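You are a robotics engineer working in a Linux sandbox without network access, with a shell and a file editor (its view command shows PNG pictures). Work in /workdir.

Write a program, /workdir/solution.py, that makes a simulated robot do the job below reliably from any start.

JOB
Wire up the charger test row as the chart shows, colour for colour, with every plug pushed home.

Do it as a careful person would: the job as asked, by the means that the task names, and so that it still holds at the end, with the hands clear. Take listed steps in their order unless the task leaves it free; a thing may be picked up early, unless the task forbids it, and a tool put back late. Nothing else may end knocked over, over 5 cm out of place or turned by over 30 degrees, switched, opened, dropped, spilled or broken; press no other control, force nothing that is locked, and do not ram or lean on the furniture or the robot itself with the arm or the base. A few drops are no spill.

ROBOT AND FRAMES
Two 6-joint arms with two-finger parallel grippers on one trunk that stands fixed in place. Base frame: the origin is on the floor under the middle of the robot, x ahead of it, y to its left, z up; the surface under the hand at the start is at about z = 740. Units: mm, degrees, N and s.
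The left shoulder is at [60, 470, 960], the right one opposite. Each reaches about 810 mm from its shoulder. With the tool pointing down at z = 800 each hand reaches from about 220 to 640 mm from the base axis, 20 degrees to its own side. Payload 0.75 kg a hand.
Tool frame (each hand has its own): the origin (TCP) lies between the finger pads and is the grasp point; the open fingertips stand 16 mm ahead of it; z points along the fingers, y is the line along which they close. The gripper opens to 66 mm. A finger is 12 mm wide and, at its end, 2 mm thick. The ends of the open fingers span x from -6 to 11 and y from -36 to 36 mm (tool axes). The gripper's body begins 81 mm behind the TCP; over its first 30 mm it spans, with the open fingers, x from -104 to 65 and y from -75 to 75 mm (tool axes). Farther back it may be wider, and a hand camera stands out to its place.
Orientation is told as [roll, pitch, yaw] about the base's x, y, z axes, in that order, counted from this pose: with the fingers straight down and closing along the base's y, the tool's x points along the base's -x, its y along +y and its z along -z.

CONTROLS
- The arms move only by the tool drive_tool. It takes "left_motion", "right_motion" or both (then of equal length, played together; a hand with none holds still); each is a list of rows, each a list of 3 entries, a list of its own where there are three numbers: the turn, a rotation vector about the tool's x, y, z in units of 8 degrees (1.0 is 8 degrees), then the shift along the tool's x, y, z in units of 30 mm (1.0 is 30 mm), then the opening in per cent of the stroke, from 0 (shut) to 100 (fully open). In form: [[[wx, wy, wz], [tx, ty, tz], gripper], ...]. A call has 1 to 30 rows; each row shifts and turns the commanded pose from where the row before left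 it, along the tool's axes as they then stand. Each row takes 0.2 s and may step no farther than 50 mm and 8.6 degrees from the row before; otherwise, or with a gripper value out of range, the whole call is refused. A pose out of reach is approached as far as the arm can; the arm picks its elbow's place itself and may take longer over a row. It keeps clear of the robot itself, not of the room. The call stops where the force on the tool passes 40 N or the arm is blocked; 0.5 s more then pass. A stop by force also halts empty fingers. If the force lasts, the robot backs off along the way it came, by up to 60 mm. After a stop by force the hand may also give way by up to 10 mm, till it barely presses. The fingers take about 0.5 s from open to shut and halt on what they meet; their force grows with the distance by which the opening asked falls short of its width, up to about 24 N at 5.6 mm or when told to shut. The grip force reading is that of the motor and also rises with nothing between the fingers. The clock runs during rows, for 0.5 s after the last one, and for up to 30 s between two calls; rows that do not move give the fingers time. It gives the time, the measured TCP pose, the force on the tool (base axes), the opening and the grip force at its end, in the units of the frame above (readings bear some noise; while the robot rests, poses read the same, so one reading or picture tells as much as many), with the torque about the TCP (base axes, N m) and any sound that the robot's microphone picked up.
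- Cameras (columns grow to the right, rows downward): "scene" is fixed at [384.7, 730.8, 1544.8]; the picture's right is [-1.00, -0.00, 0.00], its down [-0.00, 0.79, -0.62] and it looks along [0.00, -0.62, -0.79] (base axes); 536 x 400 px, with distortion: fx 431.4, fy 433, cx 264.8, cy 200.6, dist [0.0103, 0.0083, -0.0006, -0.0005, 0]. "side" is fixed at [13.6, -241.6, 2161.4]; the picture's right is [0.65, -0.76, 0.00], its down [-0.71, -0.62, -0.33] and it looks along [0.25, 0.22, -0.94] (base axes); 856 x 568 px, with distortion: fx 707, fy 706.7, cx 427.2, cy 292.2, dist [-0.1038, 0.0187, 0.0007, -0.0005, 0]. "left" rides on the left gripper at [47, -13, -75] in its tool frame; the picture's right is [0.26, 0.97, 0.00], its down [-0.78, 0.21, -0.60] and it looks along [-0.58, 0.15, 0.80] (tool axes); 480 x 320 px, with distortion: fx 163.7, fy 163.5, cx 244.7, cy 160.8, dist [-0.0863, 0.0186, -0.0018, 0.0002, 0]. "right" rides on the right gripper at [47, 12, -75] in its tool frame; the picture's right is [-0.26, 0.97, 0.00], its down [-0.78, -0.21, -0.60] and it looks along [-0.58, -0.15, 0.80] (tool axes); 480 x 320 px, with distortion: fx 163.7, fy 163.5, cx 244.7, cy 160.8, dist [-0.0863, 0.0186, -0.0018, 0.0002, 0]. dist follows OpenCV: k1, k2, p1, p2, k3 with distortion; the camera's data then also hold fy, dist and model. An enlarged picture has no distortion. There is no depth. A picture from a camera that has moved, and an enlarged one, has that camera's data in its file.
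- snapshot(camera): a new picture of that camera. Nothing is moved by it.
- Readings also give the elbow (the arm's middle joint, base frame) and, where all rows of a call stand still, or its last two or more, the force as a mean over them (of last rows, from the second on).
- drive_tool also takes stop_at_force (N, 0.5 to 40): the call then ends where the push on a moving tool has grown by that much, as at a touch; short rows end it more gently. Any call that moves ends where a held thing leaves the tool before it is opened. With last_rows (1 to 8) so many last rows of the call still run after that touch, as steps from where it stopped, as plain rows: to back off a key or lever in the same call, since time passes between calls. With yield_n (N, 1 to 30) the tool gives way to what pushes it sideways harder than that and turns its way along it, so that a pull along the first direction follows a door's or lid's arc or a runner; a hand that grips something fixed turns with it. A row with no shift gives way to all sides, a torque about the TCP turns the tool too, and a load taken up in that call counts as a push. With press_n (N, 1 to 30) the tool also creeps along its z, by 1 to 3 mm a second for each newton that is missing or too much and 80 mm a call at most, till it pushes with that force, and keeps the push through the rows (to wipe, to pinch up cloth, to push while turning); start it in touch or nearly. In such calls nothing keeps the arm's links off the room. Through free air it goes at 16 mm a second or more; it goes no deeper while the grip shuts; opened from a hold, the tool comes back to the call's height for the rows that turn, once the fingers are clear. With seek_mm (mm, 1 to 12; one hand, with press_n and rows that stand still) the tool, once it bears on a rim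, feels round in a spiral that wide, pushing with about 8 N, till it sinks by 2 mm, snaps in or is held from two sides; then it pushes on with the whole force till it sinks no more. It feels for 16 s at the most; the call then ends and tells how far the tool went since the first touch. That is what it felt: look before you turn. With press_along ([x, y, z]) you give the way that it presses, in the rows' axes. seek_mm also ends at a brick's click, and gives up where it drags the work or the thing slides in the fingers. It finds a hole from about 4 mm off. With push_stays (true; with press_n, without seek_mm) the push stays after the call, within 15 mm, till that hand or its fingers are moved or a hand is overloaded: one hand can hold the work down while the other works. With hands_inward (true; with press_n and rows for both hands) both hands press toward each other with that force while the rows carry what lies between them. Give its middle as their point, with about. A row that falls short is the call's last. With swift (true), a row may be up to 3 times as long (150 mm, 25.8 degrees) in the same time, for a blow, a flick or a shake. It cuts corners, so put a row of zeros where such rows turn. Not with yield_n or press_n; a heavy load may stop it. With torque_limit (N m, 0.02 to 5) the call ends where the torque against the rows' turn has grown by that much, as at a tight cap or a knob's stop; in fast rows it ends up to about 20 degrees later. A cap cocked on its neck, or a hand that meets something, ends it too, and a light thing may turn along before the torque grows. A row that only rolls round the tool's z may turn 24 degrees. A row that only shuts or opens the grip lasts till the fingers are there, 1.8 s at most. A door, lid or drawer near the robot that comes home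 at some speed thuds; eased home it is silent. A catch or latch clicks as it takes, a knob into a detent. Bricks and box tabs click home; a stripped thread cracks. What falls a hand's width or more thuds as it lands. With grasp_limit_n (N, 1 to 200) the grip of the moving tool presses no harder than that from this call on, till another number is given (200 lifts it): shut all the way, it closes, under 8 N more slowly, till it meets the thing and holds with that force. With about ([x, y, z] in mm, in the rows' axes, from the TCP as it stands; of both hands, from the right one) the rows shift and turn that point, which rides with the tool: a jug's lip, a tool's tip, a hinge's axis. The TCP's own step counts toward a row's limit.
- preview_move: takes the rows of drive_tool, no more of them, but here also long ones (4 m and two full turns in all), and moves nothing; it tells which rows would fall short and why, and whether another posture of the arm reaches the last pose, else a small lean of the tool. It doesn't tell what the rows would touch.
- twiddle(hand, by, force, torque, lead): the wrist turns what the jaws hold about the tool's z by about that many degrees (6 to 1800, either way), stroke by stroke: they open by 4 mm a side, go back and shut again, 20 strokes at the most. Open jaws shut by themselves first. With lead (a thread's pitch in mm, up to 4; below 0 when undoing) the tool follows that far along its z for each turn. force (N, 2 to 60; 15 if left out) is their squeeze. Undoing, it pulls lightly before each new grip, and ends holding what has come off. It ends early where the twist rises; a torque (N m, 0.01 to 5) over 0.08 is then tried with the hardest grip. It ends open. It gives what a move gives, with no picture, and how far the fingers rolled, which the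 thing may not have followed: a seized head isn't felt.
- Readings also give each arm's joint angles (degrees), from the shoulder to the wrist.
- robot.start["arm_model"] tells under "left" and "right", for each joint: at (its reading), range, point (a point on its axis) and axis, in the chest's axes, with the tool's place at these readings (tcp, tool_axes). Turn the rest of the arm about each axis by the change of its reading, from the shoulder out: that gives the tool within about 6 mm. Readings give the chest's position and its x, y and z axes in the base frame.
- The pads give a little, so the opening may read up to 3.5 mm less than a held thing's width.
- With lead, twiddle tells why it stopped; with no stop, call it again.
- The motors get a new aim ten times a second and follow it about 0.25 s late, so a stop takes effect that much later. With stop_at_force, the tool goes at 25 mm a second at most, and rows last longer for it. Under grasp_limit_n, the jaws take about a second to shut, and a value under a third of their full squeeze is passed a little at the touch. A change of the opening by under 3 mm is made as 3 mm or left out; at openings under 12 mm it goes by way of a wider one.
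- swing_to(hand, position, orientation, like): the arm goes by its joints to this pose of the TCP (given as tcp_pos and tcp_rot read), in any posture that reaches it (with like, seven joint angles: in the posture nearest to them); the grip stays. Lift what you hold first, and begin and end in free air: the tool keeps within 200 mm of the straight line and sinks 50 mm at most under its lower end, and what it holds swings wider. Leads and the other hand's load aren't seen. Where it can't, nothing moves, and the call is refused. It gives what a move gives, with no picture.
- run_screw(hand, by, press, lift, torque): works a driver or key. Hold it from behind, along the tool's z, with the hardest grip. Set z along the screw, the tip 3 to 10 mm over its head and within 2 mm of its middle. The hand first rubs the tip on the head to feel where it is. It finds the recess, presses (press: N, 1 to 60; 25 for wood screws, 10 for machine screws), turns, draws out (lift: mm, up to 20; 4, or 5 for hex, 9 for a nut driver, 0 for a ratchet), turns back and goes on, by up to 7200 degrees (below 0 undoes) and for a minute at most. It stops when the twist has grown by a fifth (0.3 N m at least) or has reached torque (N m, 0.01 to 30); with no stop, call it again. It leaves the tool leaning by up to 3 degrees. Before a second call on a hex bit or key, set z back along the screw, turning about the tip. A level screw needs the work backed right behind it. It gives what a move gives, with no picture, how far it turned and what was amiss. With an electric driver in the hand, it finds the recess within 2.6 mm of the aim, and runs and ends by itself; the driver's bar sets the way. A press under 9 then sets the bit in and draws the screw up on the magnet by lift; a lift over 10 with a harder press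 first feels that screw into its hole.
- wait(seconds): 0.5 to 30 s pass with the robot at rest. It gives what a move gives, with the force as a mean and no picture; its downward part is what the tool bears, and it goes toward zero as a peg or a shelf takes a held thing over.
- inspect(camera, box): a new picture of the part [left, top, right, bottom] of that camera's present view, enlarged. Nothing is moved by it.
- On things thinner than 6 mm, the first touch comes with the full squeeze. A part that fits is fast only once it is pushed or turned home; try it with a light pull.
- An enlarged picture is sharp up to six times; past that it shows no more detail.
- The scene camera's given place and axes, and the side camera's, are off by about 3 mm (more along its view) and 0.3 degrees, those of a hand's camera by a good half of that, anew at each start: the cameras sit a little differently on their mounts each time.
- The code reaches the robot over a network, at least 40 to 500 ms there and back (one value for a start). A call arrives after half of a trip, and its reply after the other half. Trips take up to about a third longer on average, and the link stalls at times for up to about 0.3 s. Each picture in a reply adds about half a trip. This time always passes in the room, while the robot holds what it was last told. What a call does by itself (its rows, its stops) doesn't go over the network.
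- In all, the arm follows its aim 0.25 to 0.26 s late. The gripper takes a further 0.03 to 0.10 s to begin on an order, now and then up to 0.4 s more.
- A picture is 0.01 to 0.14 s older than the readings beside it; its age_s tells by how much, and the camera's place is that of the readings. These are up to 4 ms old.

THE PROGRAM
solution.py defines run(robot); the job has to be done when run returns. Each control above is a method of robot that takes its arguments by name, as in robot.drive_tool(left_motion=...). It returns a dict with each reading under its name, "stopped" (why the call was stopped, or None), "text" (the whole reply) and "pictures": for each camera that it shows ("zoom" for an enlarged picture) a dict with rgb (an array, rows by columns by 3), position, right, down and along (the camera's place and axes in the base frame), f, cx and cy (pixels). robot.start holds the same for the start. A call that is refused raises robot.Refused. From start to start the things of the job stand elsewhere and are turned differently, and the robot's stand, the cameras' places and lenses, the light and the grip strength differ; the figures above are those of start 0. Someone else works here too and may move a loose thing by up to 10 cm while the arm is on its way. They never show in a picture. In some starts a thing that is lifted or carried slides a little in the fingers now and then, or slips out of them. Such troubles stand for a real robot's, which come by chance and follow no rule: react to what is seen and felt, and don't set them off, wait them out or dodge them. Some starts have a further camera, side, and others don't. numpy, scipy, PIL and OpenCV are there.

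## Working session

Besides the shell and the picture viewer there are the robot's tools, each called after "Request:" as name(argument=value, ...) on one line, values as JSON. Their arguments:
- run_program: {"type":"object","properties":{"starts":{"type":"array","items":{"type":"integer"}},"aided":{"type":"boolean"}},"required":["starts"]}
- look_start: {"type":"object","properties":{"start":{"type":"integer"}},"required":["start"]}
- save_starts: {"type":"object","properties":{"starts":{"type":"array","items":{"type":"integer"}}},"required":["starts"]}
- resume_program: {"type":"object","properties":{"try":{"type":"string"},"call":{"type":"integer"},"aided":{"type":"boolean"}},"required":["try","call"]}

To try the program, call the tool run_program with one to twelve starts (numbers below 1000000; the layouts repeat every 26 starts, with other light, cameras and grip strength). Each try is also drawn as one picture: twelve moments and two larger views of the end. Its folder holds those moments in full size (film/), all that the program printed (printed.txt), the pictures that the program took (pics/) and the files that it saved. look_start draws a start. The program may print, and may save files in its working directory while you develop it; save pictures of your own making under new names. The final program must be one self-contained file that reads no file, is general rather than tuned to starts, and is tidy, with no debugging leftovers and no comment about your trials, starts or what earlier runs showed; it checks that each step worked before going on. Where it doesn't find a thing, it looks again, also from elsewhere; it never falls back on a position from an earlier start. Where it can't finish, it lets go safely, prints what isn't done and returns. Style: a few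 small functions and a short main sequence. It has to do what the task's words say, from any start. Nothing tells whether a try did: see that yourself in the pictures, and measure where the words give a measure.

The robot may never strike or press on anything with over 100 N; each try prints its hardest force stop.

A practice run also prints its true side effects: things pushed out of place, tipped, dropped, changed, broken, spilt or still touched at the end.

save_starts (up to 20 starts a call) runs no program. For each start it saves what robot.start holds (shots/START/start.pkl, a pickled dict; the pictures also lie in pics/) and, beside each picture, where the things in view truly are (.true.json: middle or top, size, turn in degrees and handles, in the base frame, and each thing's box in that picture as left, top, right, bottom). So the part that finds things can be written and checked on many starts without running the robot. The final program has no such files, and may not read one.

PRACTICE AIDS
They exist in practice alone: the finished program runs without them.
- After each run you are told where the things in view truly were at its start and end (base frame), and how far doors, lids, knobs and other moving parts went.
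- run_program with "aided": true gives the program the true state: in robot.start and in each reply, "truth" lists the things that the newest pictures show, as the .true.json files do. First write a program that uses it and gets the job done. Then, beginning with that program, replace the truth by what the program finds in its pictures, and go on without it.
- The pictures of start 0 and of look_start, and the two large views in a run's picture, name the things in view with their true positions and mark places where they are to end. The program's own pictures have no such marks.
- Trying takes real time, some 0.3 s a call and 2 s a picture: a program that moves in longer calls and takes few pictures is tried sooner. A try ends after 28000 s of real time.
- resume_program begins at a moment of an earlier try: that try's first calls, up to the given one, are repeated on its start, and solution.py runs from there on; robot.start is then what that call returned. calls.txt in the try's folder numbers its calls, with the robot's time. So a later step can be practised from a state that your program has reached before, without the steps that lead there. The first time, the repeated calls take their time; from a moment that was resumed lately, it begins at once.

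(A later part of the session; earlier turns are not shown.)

```bash
cd /workdir && wc -l src/* && cat src/job.py
```

```text
  259 src/arm.py
  186 src/geo.py
  870 src/job.py
  181 src/model.py
  385 src/vision.py
 1881 total


# ---------------------------------------------------------------- planning

MOST_TRIES = 26                                         # for one socket
WEDGE = 6.0                                             # an opening that neither pinches nor gathers cords
PINCH = 16.0                                            # the opening with which the fingers come down around a cord
Job = namedtuple('Job', 'colour socket plug aside')     # aside: the plug is only to be laid out of the way
Way = namedtuple('Way', 'cost kind arm tilt held')      # held is the pose of what is taken in the tool's frame
NO_WAY = Way(np.inf, None, None, None, None)


def cheapest(ways):
    return min([NO_WAY, *ways], key=first)


def jaws(colour):
    """The opening with which the fingers come down around a plug."""
    return 2 * half_size(colour)[1] + 11


@lru_cache(None)
def hold(tilt, roll=0, along=-1, depth=4.8, yaw=0):
    """A plug's pose in the tool's frame: the hand leans back by tilt and aside by roll,
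    and its fingertips reach depth below the plug's axis."""
    axes = euler(roll, 0, 0) @ euler(0, -tilt, yaw) @ FINGERS_DOWN
    lowest = (corners((-6.2, -12, 16.3), (6.2, 12, 16.3)) @ axes.T)[:, 2].min()
    return inverse(pose(along * X - axes[:, 2] * (lowest + depth) / axes[2, 2], axes))


def is_in_socket(plug):
    return plug[2, 3] > 22 and plug[0, 3] > -TIP - 3


def unrolled(plug):
    return rolled(plug, -roll_of(plug))


def twist(held, period=180):
    """How far the pads are rolled about a held plug's axis from lying flat on its sides."""
    return wrapped(np.degrees(np.arctan2(held[1, 2], held[1, 1])), period)


def tilt_of(held):
    return np.degrees(np.arctan2(held[2, 0], -held[0, 0]))


def upright(held, colour):
    """Of the poses in which a held plug looks the same, the one with its top toward the hand."""
    return min((rolled(held, roll) for roll in range(0, 360, period(colour))), key=lambda T: T[0, 0] * T[1, 1])


def misfit(held, colour, opening):
    """How far the opening of the fingers is from what they would read on a plug held like this."""
    return abs(3 + 2 * (half_size(colour) - 2) @ abs(held[1, :3]) - opening)


def pinched(held, colour, opening):
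    """The poses that a plug may have once the pads have shut on it, the likeliest first."""
    ahead = unit(held[:3, 0] * [1, 0, 1])
    held = pose(held[:3, 3] * [1, 0, 1], turn(np.cross(held[:3, 0], ahead)) @ held[:3, :3])
    flat = round(twist(held, 90))
    poses = [upright(rolled(held, roll), colour) for roll in {0, flat, flat + 90 * (colour in USB)}]
    return sorted(poses, key=lambda T: misfit(T, colour, opening))


class Cell:
    """The robot and what is known of its workplace."""

    def __init__(self, robot, row):
        self.calibration = Calibration(row)
        self.arms = [Arm(robot, side, self.calibration) for side in ('left', 'right')]
        self.bench = Bench(row)
        self.wired = set()
        self.hanging = []           # jobs for plugs that are in their sockets but not home
        self.tries = Counter()      # by socket, and failed pushes by socket and arm
        self.fumbles = Counter()    # failed picks in a row, by socket
        self.tugs, self.reseats = Counter(), Counter()
        self.active = self.lead = None

    @property
    def row(self):
        return self.arms[0].errors[0]

    @property
    def obstacles(self):
        return BOXES + [(socket - np.array([42, 9, 7]), socket + np.array([0, 9, 7])) for socket in self.wired]

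    def heard(self, sound):
        return sum(arm.sounds.count(sound) for arm in self.arms)

    def open_sockets(self, colour):
        return [socket for socket in CHART[colour] if socket not in self.wired]

    def slack(self, colour, points):
        """How much of a lead is left over when it runs from its wired end to points."""
        for end in set(CHART[colour]) & self.wired:
            return lead_length(colour) - 45 - np.linalg.norm(points[..., :2] - (end - 45 * X)[:2], axis=-1)
        return np.full(points.shape[:-1], 1000.0)

    def room(self, T, opening):
        """The gap between the fixed things and the hand at a pose or on its way down to it."""
        points = apply(T, hand_points(opening))
        low = points[points[:, 2] < 100]
        near = low[low[:, 0] > -60]
        return min(apply(self.row, low)[:, 0].min(initial=np.inf) - STAND[1][0],
                   points[hand_points(opening)[:, 2] < -10, 2].min() - 4,
                   *(gap_to(near, *box) for box in self.obstacles))

    def effort(self, arm, T, opening, margin=4.0):
        """The cost of bringing a hand down to a pose: infinite if it can't get there."""
        cost = arm.strain(T) + 0.3 * arm.strain(raised(T, 70))
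        room = self.room(T, opening) if cost < np.inf else 0
        return cost + max(0, margin + 4 - room) / 6 if room > margin else np.inf

    def park(self, arm):
        side = 1 if arm.side == 'left' else -1
        arm.travel(arm.posture(inverse(self.row) @ pose([330, side * 440, BENCH_HEIGHT + 240], FINGERS_DOWN)))

    def use(self, arm):
        """Give one arm the room over the bench."""
        if self.active not in (None, arm):
            self.park(self.active)
        self.active = arm
        return arm

    def note(self, view):
        self.bench.paint(view, self.row, self.obstacles)


def best_roll(cell, arm, held, colour, socket):
    """Cost and roll of the easiest way to push a held plug into its socket."""
    opening, plumb = 2 * half_size(colour)[1] + 4, -twist(held)
    rolls = [0] if colour in USB else plumb + np.array([0, -12, 12, -24, 24])
    efforts = [cell.effort(arm, seated(socket, roll) @ inverse(held), opening, margin=0.5) for roll in rolls]
    return min((effort + abs(roll - plumb) / 30, roll) for effort, roll in zip(efforts, rolls))


def insertions(cell, colour, socket):
    """The hands and holds with which a socket can be served, if not far worse than the best."""
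    ways = []
    for arm, tilt in product(cell.arms, (20, 25, 30, 35, 39)):
        cost = best_roll(cell, arm, hold(tilt), colour, socket)[0] + 1.5 * cell.tries[socket, arm]
        ways.append(Way(cost + abs(tilt - 31) / 25, 'insert', arm, tilt, hold(tilt)))
    return [way for way in ways if way.cost < cheapest(ways).cost + 1.2]


def direct_way(cell, job, ways):
    """The easiest of these ways for a plug as it lies. A rolled one is taken high up, with the hand rolled too."""
    roll, options = roll_of(job.plug), []
    leans = {0, int(np.clip(roll / 2, -24, 24)) * (abs(roll) > 8)}
    shallow = abs(roll) > 8 or cell.bench.clutter(job.colour, job.plug) > 0.02
    for way, lean in product(ways, leans):
        held = hold(way.tilt, lean, depth=2.5 + abs(lean) / 5) if shallow else way.held
        T = unrolled(job.plug) @ inverse(held)
        effort = cell.effort(way.arm, T, jaws(job.colour))
        if effort < 2.5 and abs(roll - lean) < 27 and not way.arm.winds(T, seated(job.socket) @ inverse(way.held)):
            options.append(way._replace(cost=way.cost + 0.5 * effort + abs(roll - lean) / 20, held=held))
    return cheapest(options)


def staging_way(cell, colour, plug):
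    """The easiest grasp of any kind. Among other leads the fingertips stay above their cords."""
    along = min((-1, -7, 6), key=lambda along: cell.bench.clutter(colour, plug, along) + abs(along + 1) / 150)
    depth = 2.0 if cell.bench.clutter(colour, plug, along) > 0.02 else 4.8
    ways, best = [], (roll_of(plug) if abs(roll_of(plug)) < 52 else wrapped(roll_of(plug), 90)) / 2
    for arm, tilt, roll, yaw in product(cell.arms, (5, 20, 35), (0, -12, 12, -22, 22), (0, 180)):
        held = hold(tilt, roll, along, max(depth, min(5.5, abs(roll) / 4)), yaw)
        cost = cell.effort(arm, unrolled(plug) @ inverse(held), jaws(colour))
        ways.append(Way(cost + abs(roll - best) / 15 + yaw / 120 + abs(tilt - 20) / 60, 'stage', arm, tilt, held))
    return cheapest(ways)


def plan(cell, job):
    """How to take a plug: straight for its socket if that can be done, else to lay it somewhere better."""
    clear = cell.bench.clutter(job.colour, job.plug) < 0.04 + 0.025 * cell.tries[job.socket]
    way = NO_WAY
    if clear and not job.aside and cell.fumbles[job.socket] % 4 < 2:
        way = direct_way(cell, job, insertions(cell, job.colour, job.socket))
    return way if way.kind else staging_way(cell, job.colour, job.plug)


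def may_tug(cell, job):
    return not is_in_socket(job.plug) and cell.tugs[job.socket] < 2 + cell.tries[job.socket] // 4


def is_buried(cell, job):
    """Whether a plug lies under another lead, or has proved too hard to take where it is."""
    patience = 0 if cell.bench.neighbours(job.colour, job.plug) else 2
    return cell.bench.cover(job.colour, job.plug) > 0.07 or cell.fumbles[job.socket] > patience


def tugging_way(cell, colour, point):
    """A way to pinch a lead's cord near a point, where no other lies, and the piece of cord that it is for."""
    ends, foreign, pieces = set(CHART[colour]) & cell.wired, cell.bench.foreign(colour), []
    for piece in cell.bench.cord_pieces(colour):
        near, far = (cell.bench.share(foreign, piece, *np.outer(size, np.linspace(-1, 1, 19))) for size in ((9, 11), (22, 18)))
        if near < 0.02 and all(distance(piece[:3, 3], end) > 110 for end in ends):
            pieces.append((distance(piece[:3, 3], point) / 40 + 8 * far, piece))
    best = NO_WAY, None
    for cost, piece in sorted(pieces, key=first):
        if cost > best[0].cost:
            break
        for arm, tilt, roll, yaw in product(cell.arms, (2, 12), (0, -14, 14), (0, 180)):
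            held = hold(tilt, roll, 0, CORD, yaw)
            total = cost + cell.effort(arm, piece @ inverse(held), PINCH) + abs(roll) / 10 + tilt / 30
            if total < best[0].cost:
                best = Way(total, 'tug', arm, tilt, held), piece
    return best


def trailed(start, goals, end):
    """Where a plug comes to lie (x, y, yaw) when its cord is drawn straight from a start to each of these goals."""
    trail, ends = distance(start[:2], end[:2]), np.tile(end[:2], (len(goals), 1))
    for pinch in np.linspace(start[:2], goals[:, :2], 12):
        ahead = unit(ends - pinch)
        ends = pinch + ahead * np.minimum(trail, np.linalg.norm(ends - pinch, axis=1, keepdims=True))
    return np.c_[ends, np.degrees(np.arctan2(ahead[:, 1], ahead[:, 0]))]


def tug_shift(cell, job, way, piece, end):
    """The level shift of a pinched piece of cord that best draws the lead's end to an open place."""
    start, colour = piece[:3, 3], job.colour
    shifts = np.array([size * euler(0, 0, angle) @ X for size, angle in product(range(40, 161, 20), range(0, 360, 15))])
    goals = start + shifts
    places = trailed(start, goals, end)
    drawn = np.linalg.norm(places[:, :2] - end[:2], axis=1)
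    swing = wrapped(places[:, 2] - np.degrees(np.arctan2(*(end - start)[1::-1])))
    path = np.linspace(np.r_[start[:2], 0], np.c_[goals[:, :2], places[:, 2]], 10)
    crossed = np.mean([crowding(cell, colour, step) for step in path], axis=0)
    costs = (25 * crowding(cell, colour, places) + (8 * crossed + 0.3) * np.linalg.norm(shifts, axis=1) / 60
             + np.maximum(0, 45 - drawn) / 8 + np.maximum(0, abs(places[:, 0] + 160) - 50) / 20 + (swing / 70) ** 2
             + abs(places[:, 1] - job.socket[1]) / 400 + 2 * sum(traps(lead, job.socket, places) for lead in LEADS))
    allowed = (abs(goals[:, 0] + 170) < 100) & (cell.slack(colour, goals) > distance(start, end) + 20)
    best = np.inf, np.zeros(3)
    for cost, shift in sorted(zip(costs[allowed], shifts[allowed]), key=first):
        if cost < best[0]:
            effort = cell.effort(way.arm, pose(shift + 10 * Z) @ piece @ inverse(way.held), PINCH)
            best = min(best, (cost + effort / 2, shift), key=first)
    return best[1]


def traps(lead, socket, points, sag=165):
    """Whether plugs at these points would hook their cords round a wired lead on their way to a socket.
    sag is how far that lead's loop is taken to reach out from the row."""
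    ends = np.array(CHART[lead])[:, 1] - socket[1]
    nearer = ends[abs(ends).argmin()]
    beyond = (points[..., 1] - socket[1]) * nearer > 0.9 * nearer ** 2
    return beyond & (points[..., 0] > -sag) & (ends.prod() > 0) & (abs(nearer) > 60)


def crowding(cell, colour, places):
    """How much of the room that a plug and the fingers need at these places is taken by other leads."""
    return cell.bench.shares(cell.bench.foreign(colour), places, np.linspace(-24, 28, 14), np.linspace(-30, 30, 16))


def staging_spots(cell, job):
    """Costs and poses of places within the lead's reach where a plug might be laid, the cheapest first.
    A cord keeps a sharp bend, so the plug should point away from where its cord comes from."""
    colour, socket, plug, _ = job
    places = np.array(list(product(range(-240, -90, 20), range(-440, 441, 20), range(-90, 91, 30))), float)
    places = places[cell.slack(colour, places) > 60]
    shift, trail = (places[:, :2] - apply(plug, -back * X)[:2] for back in (0, 120))
    shift, swing = np.linalg.norm(shift, axis=1), abs(wrapped(places[:, 2] - heading(plug)))
    bend = wrapped(places[:, 2] - np.degrees(np.arctan2(trail[:, 1], trail[:, 0])))
    chance = np.random.default_rng(cell.tries[socket]).random(len(places)) * (1 + cell.tries[socket]) / 4
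    costs = (25 * crowding(cell, colour, places) + shift / 200 + (bend / 90) ** 2 + 2 * ((shift < 35) & (swing < 25))
             + np.linalg.norm(places[:, :2] - socket[:2], axis=1) / 300 + abs(places[:, 2]) / 200 + chance
             + 4 * sum(traps(lead, socket, places, np.inf) for lead in LEADS))
    return [(costs[i], lying(*places[i])) for i in np.argsort(costs)[:1500]]


def release_pose(spot, held, colour, lean):
    """The tool's pose that lays a held plug on a spot with the hand rolled by lean."""
    T = rolled(spot, lean - twist(held)) @ inverse(held)
    points = hand_points(jaws(colour))
    heights = apply(T, points)[:, 2] - 8 * (points[:, 2] < -10)
    return raised(T, 2.5 - min(heights.min(), underside(T @ held, colour) + 1))


def staging_pose(cell, job, arm, held):
    """The tool's pose that lays a held plug flat where it can go straight to its socket, or the next best thing."""
    colour, lean, ways = job.colour, twist(held), insertions(cell, job.colour, job.socket)
    if abs(lean) > 70:
        lean = -np.copysign(90, roll_of(job.plug)) * (-1) ** (cell.tries[job.socket] // 3)
    start = release_pose(lying(*job.plug[:2, 3], heading(job.plug)), held, colour, 0)

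    def unhandy(spot):
        jobs = (job._replace(plug=spot @ pose(axes=euler(0, 0, off))) for off in (0, -20, 20))
        return sum(direct_way(cell, turned, ways).cost >= cheapest(ways).cost + 1.2 for turned in jobs)

    least, best = np.inf, start
    for cost, spot in staging_spots(cell, job):
        for most, extra in ((45, 0), (20, 1))[:1 + (abs(lean) > 20)]:
< truncated lines 302-526 >
... free is None or glide.error[2] < error[2] - 1.5:
            free = glide.lead, glide.push[2]
        elif glide.push[2] < free[1] - 3.5 or glide.arm.force[2] > 28:
            glide.lead = free[0]
            glide.step(np.zeros(3))
            break
    log('  lowered', glide.error, glide.push)  #D
    return glide.error[2]


def dive(arm, goal, opening):
    """Go to just over a pose with the jaws nearly shut, so that they part the cords that hang there, and open them."""
    arm.grip = WEDGE
    glide = Glide(arm, 10 * Z, goal, 24 * Z)
    arm.set_grip(opening)
    return glide


def lift(arm, held, colour, neighbours=()):
    """Lift a gripped plug. Gives its pose in the tool's frame, and whether that is sure.
    If one of its neighbours comes up with it, it is put back."""
    start = arm.tool
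    arm.shift(25 * Z, 50 * Z - 20 * (start @ held)[:3, 0])
    if arm.opening < 7:
        raise Setback('the fingers are empty')
    view, seen = sight_held(arm, colour, held, 2.5)
    show(view, 'lifted_' + colour, plug=view.plug)  #D
    sighted = inverse(arm.camera) @ (held if seen is None else seen)
    if any(rides_on(view, sighted, colour, other) for other in neighbours):
        lower(Glide(arm, held[:3, 3], start, 14 * Z), give=2)
        raise Setback('another lead has come up with the plug')
    if seen is None or misfit(seen, colour, arm.opening) > 1.8:
        return pinched(held, colour, arm.opening)[0], False
    arm.calibration.centre(arm, sighted[:3, 3])
    return upright(arm.camera @ sighted, colour), True


def grasp(cell, way, colour, plug):
    """Come down around a plug, as a last look shows it, and grip it. Gives the glide and the hold."""
    arm = cell.use(way.arm)
    dive(arm, unrolled(plug) @ inverse(way.held), jaws(colour))
    view = arm.look(plug[:3, 3], 3.5)
    seen = sight_plug(view, colour, [(plug, -2), *resting_poses(plug, colour, view.pose[:3, 3])], 3)
    if seen is None or abs(wrapped(roll_of(seen) - roll_of(plug), period(colour))) > 30:
        raise Setback('the plug is not as it was')
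    pitch = -np.degrees(np.arcsin(seen[2, 0]))
    goals = [pose(seen[:3, 3], euler(0, share * pitch, heading(seen))) @ inverse(way.held) for share in (1, 0.5, 0)]
    goal = next((T for T in goals if cell.effort(arm, T, jaws(colour), margin=2) < 3.5), goals[-1])
    glide = Glide(arm, 10 * Z, goal, 15 * Z)
    if lower(glide) > 6:
        raise Setback('something is under the fingers')
    arm.set_grip(0)
    return glide, inverse(arm.tool) @ seen


def pick(cell, job, way):
    """Take a plug up from the bench or out of a socket. Gives its pose in the tool's frame, and whether that is sure."""
    colour, socket, plug, _ = job
    neighbours = cell.bench.neighbours(colour, plug) if may_tug(cell, job) else ()
    cell.fumbles[socket] += 1
    _, held = grasp(cell, way, colour, plug)
    cell.bench.disturb(colour, plug[:3, 3])
    if is_in_socket(plug):
        way.arm.shift(-22 * X, pace=5)
    held, sure = lift(way.arm, held, colour, neighbours)
    cell.fumbles[socket] = 0
    return held, sure


def is_askew(held, wanted):
    step = between(wanted, held)
    return abs(twist(held)) > 7 or abs(np.degrees(step[4])) > 12 or tilt_of(held) > 43 or step[2] < -2.8


def settle(arm, held, wanted, colour, spot):
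    """Press a plug that is askew in the fingers flat on the bench under a light grip, and take it firmly again."""
    log('  settle', pp(spot), 'twist', twist(held), 'step', between(wanted, held) * [1, 1, 1, 57, 57, 57])  #D
    goal = spot @ inverse(wanted)
    glide = Glide(arm, 10 * Z, raised(goal, max(0, -underside(goal @ held, colour))), 12 * Z)
    lower(glide)
    arm.set_grip(0, force=4)
    try:
        for force in (4, 7, 10, 13):
            glide.press(-force * Z)
            if apply(arm.tool, 10 * Z)[2] < apply(goal, 10 * Z)[2]:
                break
    finally:
        arm.set_grip(0)
    tool = arm.tool
    return lift(arm, inverse(tool) @ lying(*(tool @ held)[:2, 3], heading(spot)), colour)


def let_go(arm, opening):
    """Take the strain off the hand, open it and lift it away."""
    arm.relax()
    arm.set_grip(min(66, opening))
    back = -20 * arm.tool[:3, 2]
    arm.shift(back, back + 45 * Z)


def lay_down(cell, job, arm, held):
    goal = staging_pose(cell, job._replace(plug=rolled(unrolled(arm.tool @ held), roll_of(job.plug))), arm, held)
    log('  lay down', pp(goal @ held), 'twist', twist(held))  #D
    lower(Glide(arm, held[:3, 3], goal, 14 * Z), give=1.5)
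    let_go(arm, jaws(job.colour))
    view = arm.look((goal @ held)[:3, 3], 1.6, balance=True)
    cell.note(view)
    show(view, 'laid_' + job.colour)  #D


def tug(cell, job, end, point):
    """Draw a lead's end to an open place by its cord, taking that near a point. False if no piece of it is free."""
    colour = job.colour
    cell.tugs[job.socket] += 1
    way, piece = tugging_way(cell, colour, point)
    if way.kind:
        look_closely(cell, way, piece)
        way, piece = tugging_way(cell, colour, piece[:3, 3])
    if not way.kind:
        log('  no tug')  #D
        return False
    arm, shift = cell.use(way.arm), tug_shift(cell, job, way, piece, end)
    log('  tug', colour, pp(piece), way.arm.side, way.cost, 'by', shift); showmap(cell)  #D
    lower(dive(arm, raised(piece, -2.5) @ inverse(way.held), PINCH), give=0)
    arm.set_grip(0)
    log('  opening', arm.opening); show(arm.look(piece[:3, 3], 3), 'pinch')  #D
    cell.bench.disturb(colour, end)
    if not 0.3 < arm.opening < 4.5:
        raise Setback('the fingers have not got one cord')
    arm.shift(20 * Z, shift + 20 * Z, shift + 10 * Z)
    let_go(arm, PINCH)
    cell.fumbles[job.socket] = 0
    overlook(cell, np.r_[trailed(piece[:3, 3], piece[None, :3, 3] + shift, end)[0, :2], 0], 1.7)
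    return True


def feed(glide, roll, advance, gain=0.4):
    """One step toward the socket, on a ramp from below that keeps the socket in the camera's sight."""
    error = glide.error
    error = error + euler(roll, 0, 0) @ Z * np.interp(error[0] + advance, (-16, -5), (5, 0))
    glide.step(np.r_[advance, -error[1:]], gain)
    log('    g', glide.error, glide.push, glide.arm.force)  #D


def line_up(arm, held, colour, socket, roll, offset):
    """Bring the tip up to the socket, going by a picture of both. Gives the glide and the hold."""
    goal, lean = pose(socket + offset - TIP * X, euler(roll, 0, 0)), roll + twist(held)
    glide = Glide(arm, apply(held, TIP * X), goal @ inverse(held), euler(lean, 0, 0) @ [-28, 0, -5])
    for _ in range(12):
        feed(glide, lean, 3, gain=0.7)
        if glide.error[0] > -17:
            break
    view, seen = sight_held(arm, colour, held, 1.5)
    if seen is None or not 10 < tilt_of(seen) < 48:
        show(view, 'badheld_' + colour, plug=view.plug)  #D
        raise Setback('the plug has shifted in the fingers')
    view.hide(apply(inverse(arm.camera) @ seen, corners(-half_size(colour), half_size(colour))), 2)
    outline = partial(row_outline, around=socket, radius=9)
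    fit = fit_edges(view, outline, view.pose, spread(1.2, 0.05), (15, 10, 6, 3, 3), 0.2)
    shift = (fit.pose @ inverse(view.pose)) if fit.found >= 7 else np.eye(4)
    log('  socket', fit.found, round(fit.share, 2), apply(shift, socket) - socket)  #D
    view.pose = fit.pose; show(view, 'socket_' + colour, row=True, plug=view.plug)  #D
    glide.point, glide.target = apply(seen, TIP * X), apply(inverse(shift), socket + offset)
    return glide, seen


def enter(glide, lean):
    """Centre the tip before the socket and feed it in until it meets resistance. True if that is inside."""
    for step in range(22):
        depth, off = glide.error[0], np.linalg.norm(glide.error[1:])
        if depth > -3.2 and off < 0.3 + 0.04 * step:
            break
        feed(glide, lean, np.interp(depth, (-7, -4, -2, 0), (2.2, 1.2, 0, -1)))
    free = glide.lead
    for _ in range(7):
        feed(glide, lean, 1.5)
        if glide.error[0] > 2.5:
            break
    glide.lead = free
    if glide.error[0] > -3:
        glide.press(6 * X)
    log('  entered', glide.error)  #D
    return glide.error[0] > 2.5


def press_home(glide):
    """Push straight on, ever harder, till the plug is heard to snap in. Shoulder and elbow take turns at the end.
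    False if the tip turns out to be caught on the socket's rim."""
    snaps = glide.arm.sounds.count('snap')
    for force, resting in zip((12, 16, 20, 23, 25, 27, 29, 31, 33, 35), (None,) * 4 + (1, 2) * 3):
        if glide.arm.sounds.count('snap') > snaps or glide.error[0] > 18:
            break
        if glide.error[0] < (2 if force < 20 else 4.3):
            return False
        with suppress(Setback):
            glide.press(force * X, resting)
    return True


def reseat(cell, job, way):
    """Grip a plug that has come part way out of its socket and push it in again."""
    glide, held = grasp(cell, way, job.colour, job.plug)
    glide.point, glide.target, glide.lead = apply(held, TIP * X), np.array(job.socket), np.zeros(3)
    press_home(glide)
    log('RESEATED', job.colour, job.socket)  #D
    let_go(way.arm, jaws(job.colour) - 2)


def insert(cell, job, arm, held):
    """Carry a held plug to its socket and push it home. Gives its last pose in the fingers."""
    colour, socket, _, _ = job
    cost, roll = best_roll(cell, arm, held, colour, socket)
    log('  insert cost', cost, 'roll', roll)  #D
    if cost == np.inf:
        raise Setback('no way to the socket with this hold')
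    arm.travel(arm.above(arm.posture(pose(socket - (TIP + 28) * X, euler(roll, 0, 0)) @ inverse(held))), pace=25)
    fit = cell.calibration.update(arm, arm.look())
    log('  cal', fit and (fit.found, round(fit.share, 2)), arm.joints)  #D
    snaps, offsets, pushes = cell.heard('snap'), [0 * Z, Z, -Z, Y, -Y], 0
    for _ in range(6):
        glide, seen = line_up(arm, held, colour, socket, roll, offsets[0])
        askew, held = np.degrees(np.linalg.norm(between(held, seen)[3:])), seen
        if askew < 5:
            offsets = offsets[1:] + offsets[:1]
            with suppress(Setback):
                if enter(glide, roll + twist(held)):
                    pushes += press_home(glide)
        if cell.heard('snap') > snaps:
            cell.wired.add(socket)
            log('HOME', colour, socket)  #D
            return held
        arm.relax()
        arm.shift(-(12 + max(0, glide.error[0])) * X, pace=4)
        if pushes == 2:
            break
    cell.tries[socket, arm] += 1
    log('  FAILED')  #D
    return held


def carry(cell, job, way):
    """Take a plug to its socket if the way and the grasp allow it, else lay it down where it is handier."""
    arm, colour, plug = way.arm, job.colour, job.plug
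    held, sure = pick(cell, job, way)
    try:
        if way.kind == 'insert' and abs(twist(held)) < 50 and (not sure or is_askew(held, hold(way.tilt))):
            spot = lying(min(plug[0, 3], -45), plug[1, 3], heading(plug))
            held, sure = settle(arm, held, hold(way.tilt), colour, spot)
        if way.kind == 'insert' and sure:
            held = insert(cell, job, arm, held)
    except Setback:
        log('  SETBACK', sys.exc_info()[1])  #D
        if arm.opening < 7:
            raise
    if job.socket in cell.wired:
        let_go(arm, jaws(colour) - 2)
    else:
        lay_down(cell, job, arm, held)


def prepare_spot(cell, job, way):
    """Look afresh at where the plug is likely to be laid down."""
    held = upright(rolled(way.held, roll_of(job.plug)), job.colour)
    for _ in range(3):
        spot = (staging_pose(cell, job, way.arm, held) @ held)[:3, 3] * [1, 1, 0]
        if cell.bench.stale[cell.bench.within(spot, 35)].mean() < 0.2:
            break
        overlook(cell, spot, 1.7)


def look_for(cell, job):
    """Search for a plug that is not on the map, and draw its lead out if it doesn't show."""
    survey(cell, job.colour)
    if not cell.bench.plugs(job.colour):
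        cell.tries[job.socket] += 1
        end = cell.bench.lost_end(job.colour)
        if not tug(cell, job, end, end):
            cell.bench.disturb(job.colour, end)


def work_on(cell, job):
    """Bring a plug one step nearer to being home in its socket."""
    colour, socket, plug, _ = job
    log('JOB', colour, socket, plug is not None and pp(plug), 'ASIDE' * job.aside, 'try', cell.tries[socket], 't', max(a.reply['time'] for a in cell.arms), 'call', REC['n'])  #D
    if plug is None:
        return look_for(cell, job)
    plug = plug if is_in_socket(plug) else examine(cell, job)
    if plug is None:
        return
    job = job._replace(plug=plug)
    way = plan(cell, job)
    log('  plan', way.kind, way.arm and way.arm.side, round(way.cost, 2), way.kind and (way.tilt, round(twist(way.held))), 'lies', rpyof(job.plug)[0], 'clutter', round(100 * cell.bench.clutter(colour, job.plug)), round(100 * cell.bench.cover(colour, job.plug)))  #D
    cell.tries[socket] += 1
    if is_in_socket(plug):
        cell.reseats[socket] += 1
        if cell.reseats[socket] % 3 or not way.kind:
            cell.wired.add(socket)
            return way.kind and reseat(cell, job, way)
    elif not way.kind or may_tug(cell, job) and is_buried(cell, job):
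        if tug(cell, job, plug[:3, 3], apply(plug, -55 * X)) or not way.kind:
            return
    if way.kind == 'stage':
        prepare_spot(cell, job, way)
    carry(cell, job, way)


def attempt(cell, step, *arguments):
    """Do a step. If it goes wrong, free the hand and give None."""
    try:
        return step(cell, *arguments)
    except Setback:
        log('  SETBACK outer', sys.exc_info()[1])  #D
        for _ in range(2 * bool(cell.active)):
            with suppress(Setback):
                return let_go(cell.active, cell.active.opening + 10)


def wire_up(cell):
    """Work until a last look finds nothing left to do. The row is also checked whenever a plug is heard to pop out."""
    checked, pops = False, 0
    for _ in range(300):
        job = next_job(cell) if cell.heard('pop') == pops else None
        if job:
            checked = False
            attempt(cell, work_on, job)
        elif checked and cell.heard('pop') == pops:
            break
        else:
            pops = cell.heard('pop')
            checked = attempt(cell, check_row)
        rec_save()  #D


def finish(cell):
    for arm in cell.arms:
        cell.active = arm
        attempt(cell, Cell.park, arm)
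    for colour in LEADS:
        if cell.open_sockets(colour):
            print(f'Not done: {len(cell.open_sockets(colour))} plug(s) of the {colour} lead are not home.')


def run(robot):
    record(robot)  #D
    cell = Cell(robot, locate_row(robot))
    attempt(cell, calibrate)
    survey(cell)
    showmap(cell)  #D
    wire_up(cell)
    finish(cell)
    log('END', len(cell.wired), {c: cell.open_sockets(c) for c in LEADS if cell.open_sockets(c)}, 'real', time.time() - T0)  #D
    final_pictures(robot, cell); rec_save()  #D
```

```bash
cd /workdir && sed -n 298,530p src/job.py
```

```text
                    least, best = min((least, best), (cost + extra + 0.9 * unhandy(spot), T), key=first)
    return best


def loose_ends(cell, colour):
    """A job for each loose plug of a lead on the map, else one without a plug for each open socket."""
    sockets = cell.open_sockets(colour)
    plugs = cell.bench.plugs(colour)[:len(sockets)] if sockets else []
    middle = np.mean([plug[1, 3] for plug in plugs]) if len(plugs) > 1 else None
    lefts = [plug[1, 0] > 0 if middle is None else plug[1, 3] > middle for plug in plugs]
    jobs = [Job(colour, sockets[0 if is_left else -1], plug, False) for plug, is_left in zip(plugs, lefts)]
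    jobs = jobs or [Job(colour, socket, None, False) for socket in sockets]
    return [job for job in jobs if cell.tries[job.socket] < MOST_TRIES]


def pull(job):
    """How far a plug's way to its socket draws its lead along. Below 0 it folds the cord back."""
    return (job.socket[1] - job.plug[1, 3]) * (1 if job.socket == CHART[job.colour][0] else -1)


def next_job(cell):
    """What to go on with. A begun lead is finished first, else the one nearest to the row goes next.
    No plug is to be shut in under another's socket or trapped in another's loop."""
    jobs = [job for colour in LEADS for job in loose_ends(cell, colour)]
    found = [job for job in jobs if job.plug is not None]

    def victims(job):
        return [other for other in found if cell.tries[other.socket] < 3
                and len(cell.open_sockets(job.colour)) == 2 and traps(job.colour, other.socket, other.plug[:3, 3])]

    def cost(job):
        colour, socket, plug, _ = job
        shuts_in = any(other.colour != colour and other.plug[0, 3] > -70 and abs(other.plug[1, 3] - socket[1]) < 90
                       for other in found)
        total = (2 * len(cell.open_sockets(colour)) - 3 * (colour == cell.lead) + 1.5 * max(0, cell.tries[socket] - 3)
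                 + 5 * shuts_in + 2 * bool(victims(job)))
        if plug is None:
            return total + 2
        trapped = any(traps(lead, socket, plug[:3, 3]) for lead in LEADS if not cell.open_sockets(lead))
        by_stand = (cell.row @ plug)[0, 3] < STAND[1][0] + 40
        return total + 10 * cell.bench.clutter(colour, plug) - plug[0, 3] / 60 + 1.5 * by_stand + 3 * trapped

    if cell.hanging or not jobs:
        return cell.hanging.pop() if cell.hanging else None
    job = min(jobs, key=cost)
    if job.plug is not None:
        job = min((end for end in found if end.colour == job.colour), key=lambda end: cost(end) - max(0, pull(end)) / 60)
    cell.lead = job.colour
    for victim in sorted(victims(job), key=cost):
        pulling = [end for end in found if end.colour == victim.colour and pull(end) > 80 and cell.tries[end.socket] < 2]
        return (pulling + [victim])[0]._replace(aside=True)
    return job


# ---------------------------------------------------------------- looking

def locate_row(robot):
    """The row's pose in the base frame, from the camera that shows it best. The hands move aside if they hide it."""
    found, aside = [], [[0, 0, 0], [0, 1, 0], 100]
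    for _ in range(3):
        for camera in ('scene', 'side', 'left', 'right'):
            if camera in robot.start['pictures']:
                box = [0, 0, *robot.start['pictures'][camera]['rgb'].shape[1::-1]]
                found.append(find_row(View(robot.inspect(camera=camera, box=box)['pictures']['zoom'])))
                log('row', camera, found[-1][0], pp(found[-1][1]))  #D
                if found[-1][0] > 1.0:
                    return found[-1][1]
        robot.drive_tool(left_motion=[aside] * 4, right_motion=[[aside[0], [0, -1, 0], 100]] * 4)
    return max(found, key=first)[1]


def calibrate(cell):
    """Show each hand's camera the row from several sides."""
    for arm in cell.arms:
        cell.park(arm)
    for arm, side in zip(cell.arms, (1, -1)):
        sound = 0
        for x, y, tilt, yaw in ((-110, 280, 5, 0), (-110, 170, 30, -20), (-120, 330, 25, -60), (-130, 220, 20, 50),
                                (-150, 250, 15, 20), (-140, 360, 10, -30), (-160, 140, 25, 0)):
            q = arm.solve(pose([x, side * y, 125], euler(0, -tilt, side * yaw) @ FINGERS_DOWN))
            if sound < 4 and q is not None:
                cell.use(arm).travel(q)
                view = arm.look(balance=True)
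                fit = cell.calibration.update(arm, view, span=(7, 3, 2, 2)[sound])
                sound += fit is not None
                log('cal', arm.side, fit and (fit.found, round(fit.share, 2)), arm.errors[1], pp(cell.row))  #D


def overlook(cell, point, zoom, height=290):
    """Look at a point from above, with the hand that gets there more easily, and note what lies there."""
    views = []
    for arm, tilt, aside in product(cell.arms, (5, -10, 20, -25), (0, 0.3, -0.2)):
        sight = np.array([-np.tan(np.radians(tilt + 7)), aside if arm.side == 'left' else -aside, 1])
        camera, axes = point + height * sight, euler(0, -tilt, 0) @ FINGERS_DOWN
        T = pose(camera - axes @ arm.camera[:3, 3], axes)
        blocked = hidden(point[None] - 12 * X, unit(sight)[None], cell.row, BOXES)[0] or camera[0] > -10
        cost = arm.strain(T) + 5 * blocked + 3 * abs(aside) + abs(tilt - 5) / 30 + 0.5 * (arm is not cell.active)
        views.append((cost, arm, T))
    _, arm, T = min(views, key=first)
    cell.bench.stale[cell.bench.within(point, 30)] = False
    cell.use(arm).grip = 66.0
    arm.travel(arm.posture(T))
    view = arm.look(point, zoom, balance=True)
    cell.calibration.update(arm, view)
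    cell.note(view)
    rec_view(arm, view, ('survey', point)); log('  look', point, arm.side); show(view, 'survey', row=True)  #D
    return view


def survey(cell, colour=None):
    """Look over the bench: all of it, or until a plug of this colour turns up."""
    while not (colour and cell.bench.plugs(colour)):
        point = cell.bench.stalest(colour)
        if point is None:
            break
        attempt(cell, overlook, point, 1.7)


def sight_plug(view, colour, guesses, reach):
    """A loose plug's pose as its outline in a view gives it, or None."""
    guesses = [(inverse(view.pose) @ plug, handicap) for plug, handicap in guesses]
    fit = fit_plug(view, colour, guesses, spread([reach, reach, 2], np.array([2.2, 1.8, 2.2]) * reach), reach)
    seen = view.pose @ fit.pose
    log('  sight', colour, pp(seen), fit.found, round(fit.share, 2), 'merit', round(fit.merit, 1), 'under', round(underside(seen, colour), 1))  #D
    show(view, 'sight_' + colour, plug=(colour, fit.pose))  #D
    if fit.merit < 10 or fit.share < 0.55:
        return None
    sight = view.pose[:3, 3] - seen[:3, 3]
    seen = pose(sight / sight[2] * max(0, -underside(seen, colour))) @ seen
    return rolled(unrolled(seen), wrapped(roll_of(seen), period(colour)))


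def look_closely(cell, way, target):
    """A picture of a place from where the hand will come down on it."""
    arm = cell.use(way.arm)
    arm.grip = WEDGE
    arm.travel(arm.shifted(arm.posture(target @ inverse(way.held)), 75 * Z))
    view = arm.look(target[:3, 3], 2.2, balance=True)
    cell.note(view)
    rec_view(arm, view, ('close', target))  #D
    return view


def examine(cell, job):
    """Look again at a plug that is on the map. Gives its pose, taken as level, or None if there is none."""
    colour, plug, way = job.colour, job.plug, plan(cell, job)
    view = look_closely(cell, way, plug) if way.kind else overlook(cell, plug[:3, 3], 3.0)
    eye = view.pose[:3, 3]
    near = [other for other in cell.bench.plugs(colour) if distance(other[:3, 3], plug[:3, 3]) < 25]
    plug = near[0] if near else plug
    reverse = [(T @ pose(axes=euler(0, 0, 180)), handicap + 1) for T, handicap in resting_poses(plug, colour, eye)]
    seen = sight_plug(view, colour, [*resting_poses(plug, colour, eye), *reverse[::5]], 4)
    if seen is None:
        cell.bench.mistaken += [(colour, other[:3, 3]) for other in near[:1]]
        return None
    return pose(seen[:3, 3], euler(roll_of(seen), 0, heading(seen)))


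def sight_held(arm, colour, held, slack):
    """A picture of the plug in the fingers, and its pose there: None if it is not as it should be."""
    view = arm.look((arm.tool @ held)[:3, 3] + 8 * X, 4)
    rec_view(arm, view, ('held', colour, held, slack))  #D
    guesses = []
    for T, pitch in product(pinched(held, colour, arm.opening)[:2], (0, -9, 9, -18, 18)):
        guess = pose(T[:3, 3], euler(0, pitch, 0) @ T[:3, :3])
        guesses.append((inverse(arm.camera) @ guess, abs(pitch) / 8 + misfit(guess, colour, arm.opening)))
    fit = fit_plug(view, colour, guesses, spread([slack, 1.5, slack], [2 * slack, 2 * slack, 1]), slack)
    log('  held', colour, pp(arm.camera @ fit.pose), fit.found, round(fit.share, 2), 'merit', round(fit.merit, 1), 'open', arm.opening, 'moved', between(held, arm.camera @ fit.pose) * [1, 1, 1, 57, 57, 57])  #D
    view.plug = (colour, fit.pose)  #D
    return view, arm.camera @ fit.pose if fit.found >= 8 and fit.share > 0.45 else None


def sight_seated(view, colour, socket):
    """The pose of the plug in a socket, or None if there is none."""
    rolls = (0,) if colour in USB else (0, -30, 30)
    guesses = [(inverse(view.pose) @ pose(-out * X) @ seated(socket, roll), 0) for out, roll in product((0, 5), rolls)]
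    fit = fit_plug(view, colour, guesses, spread([3, 2, 0.8], [8, 2, 4]), 3)
    log('CHECK', colour, socket, fit.found, round(fit.share, 2), (view.pose @ fit.pose)[:3, 3] - seated(socket)[:3, 3], rpyof(view.pose @ fit.pose))  #D
    return view.pose @ fit.pose if fit.found > 15 and fit.share > 0.45 else None


def is_home(cell, socket, plug):
    return plug is not None and plug[0, 3] > -BODY - (1.2 if cell.reseats[socket] < 2 else 2.0)


def check_plug(cell, view, colour, socket):
    """See that a plug is home, with a closer look if in doubt, and else take it off the list of those that are."""
    if is_home(cell, socket, sight_seated(view, colour, socket)):
        return
    plug = sight_seated(overlook(cell, socket - 14 * X, 4, height=170), colour, socket)
    if not is_home(cell, socket, plug):
        log('LOST', colour, socket, plug is not None and round(plug[0, 3] + BODY, 1))  #D
        cell.wired.remove(socket)
        cell.bench.disturb(colour, np.array(socket))
        if plug is not None and cell.tries[socket] < MOST_TRIES:
            cell.hanging.append(Job(colour, socket, rolled(unrolled(plug), wrapped(roll_of(plug), 90)), False))


def check_row(cell):
    """Look at every plug that was pushed in, box by box."""
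    for middle in sorted((*STATIONS, SUPPLY, METER), reverse=cell.active.side == 'left'):
        ends = [(colour, end) for colour in LEADS for end in set(CHART[colour]) & cell.wired if abs(end[1] - middle) < 70]
        if ends:
            view = overlook(cell, np.mean([end for _, end in ends], axis=0) - 22 * X, 2.2, height=200)
            rec_view(cell.active, view, ('check', ends))  #D
            for colour, socket in ends:
                check_plug(cell, view, colour, socket)
    return True


# ---------------------------------------------------------------- handling

def lower(glide, give=1.2):
    """Bring a gliding hand down onto its target or onto what is in the way. Gives how far above the target it ends."""
    free = None
    for _ in range(10):
        error = glide.error
        if error[2] < give and np.hypot(*error[:2]) < 2.5:
            break
        glide.step(-error * [1, 1, min(1, max(3, 0.55 * error[2]) / max(error[2], 1e-6))], gain=0.5)
        log('    l', glide.error, glide.push, glide.arm.force)  #D
        if free is None or glide.error[2] < error[2] - 1.5:
            free = glide.lead, glide.push[2]
        elif glide.push[2] < free[1] - 3.5 or glide.arm.force[2] > 28:
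            glide.lead = free[0]
            glide.step(np.zeros(3))
            break
    log('  lowered', glide.error, glide.push)  #D
    return glide.error[2]


def dive(arm, goal, opening):
    """Go to just over a pose with the jaws nearly shut, so that they part the cords that hang there, and open them."""
```

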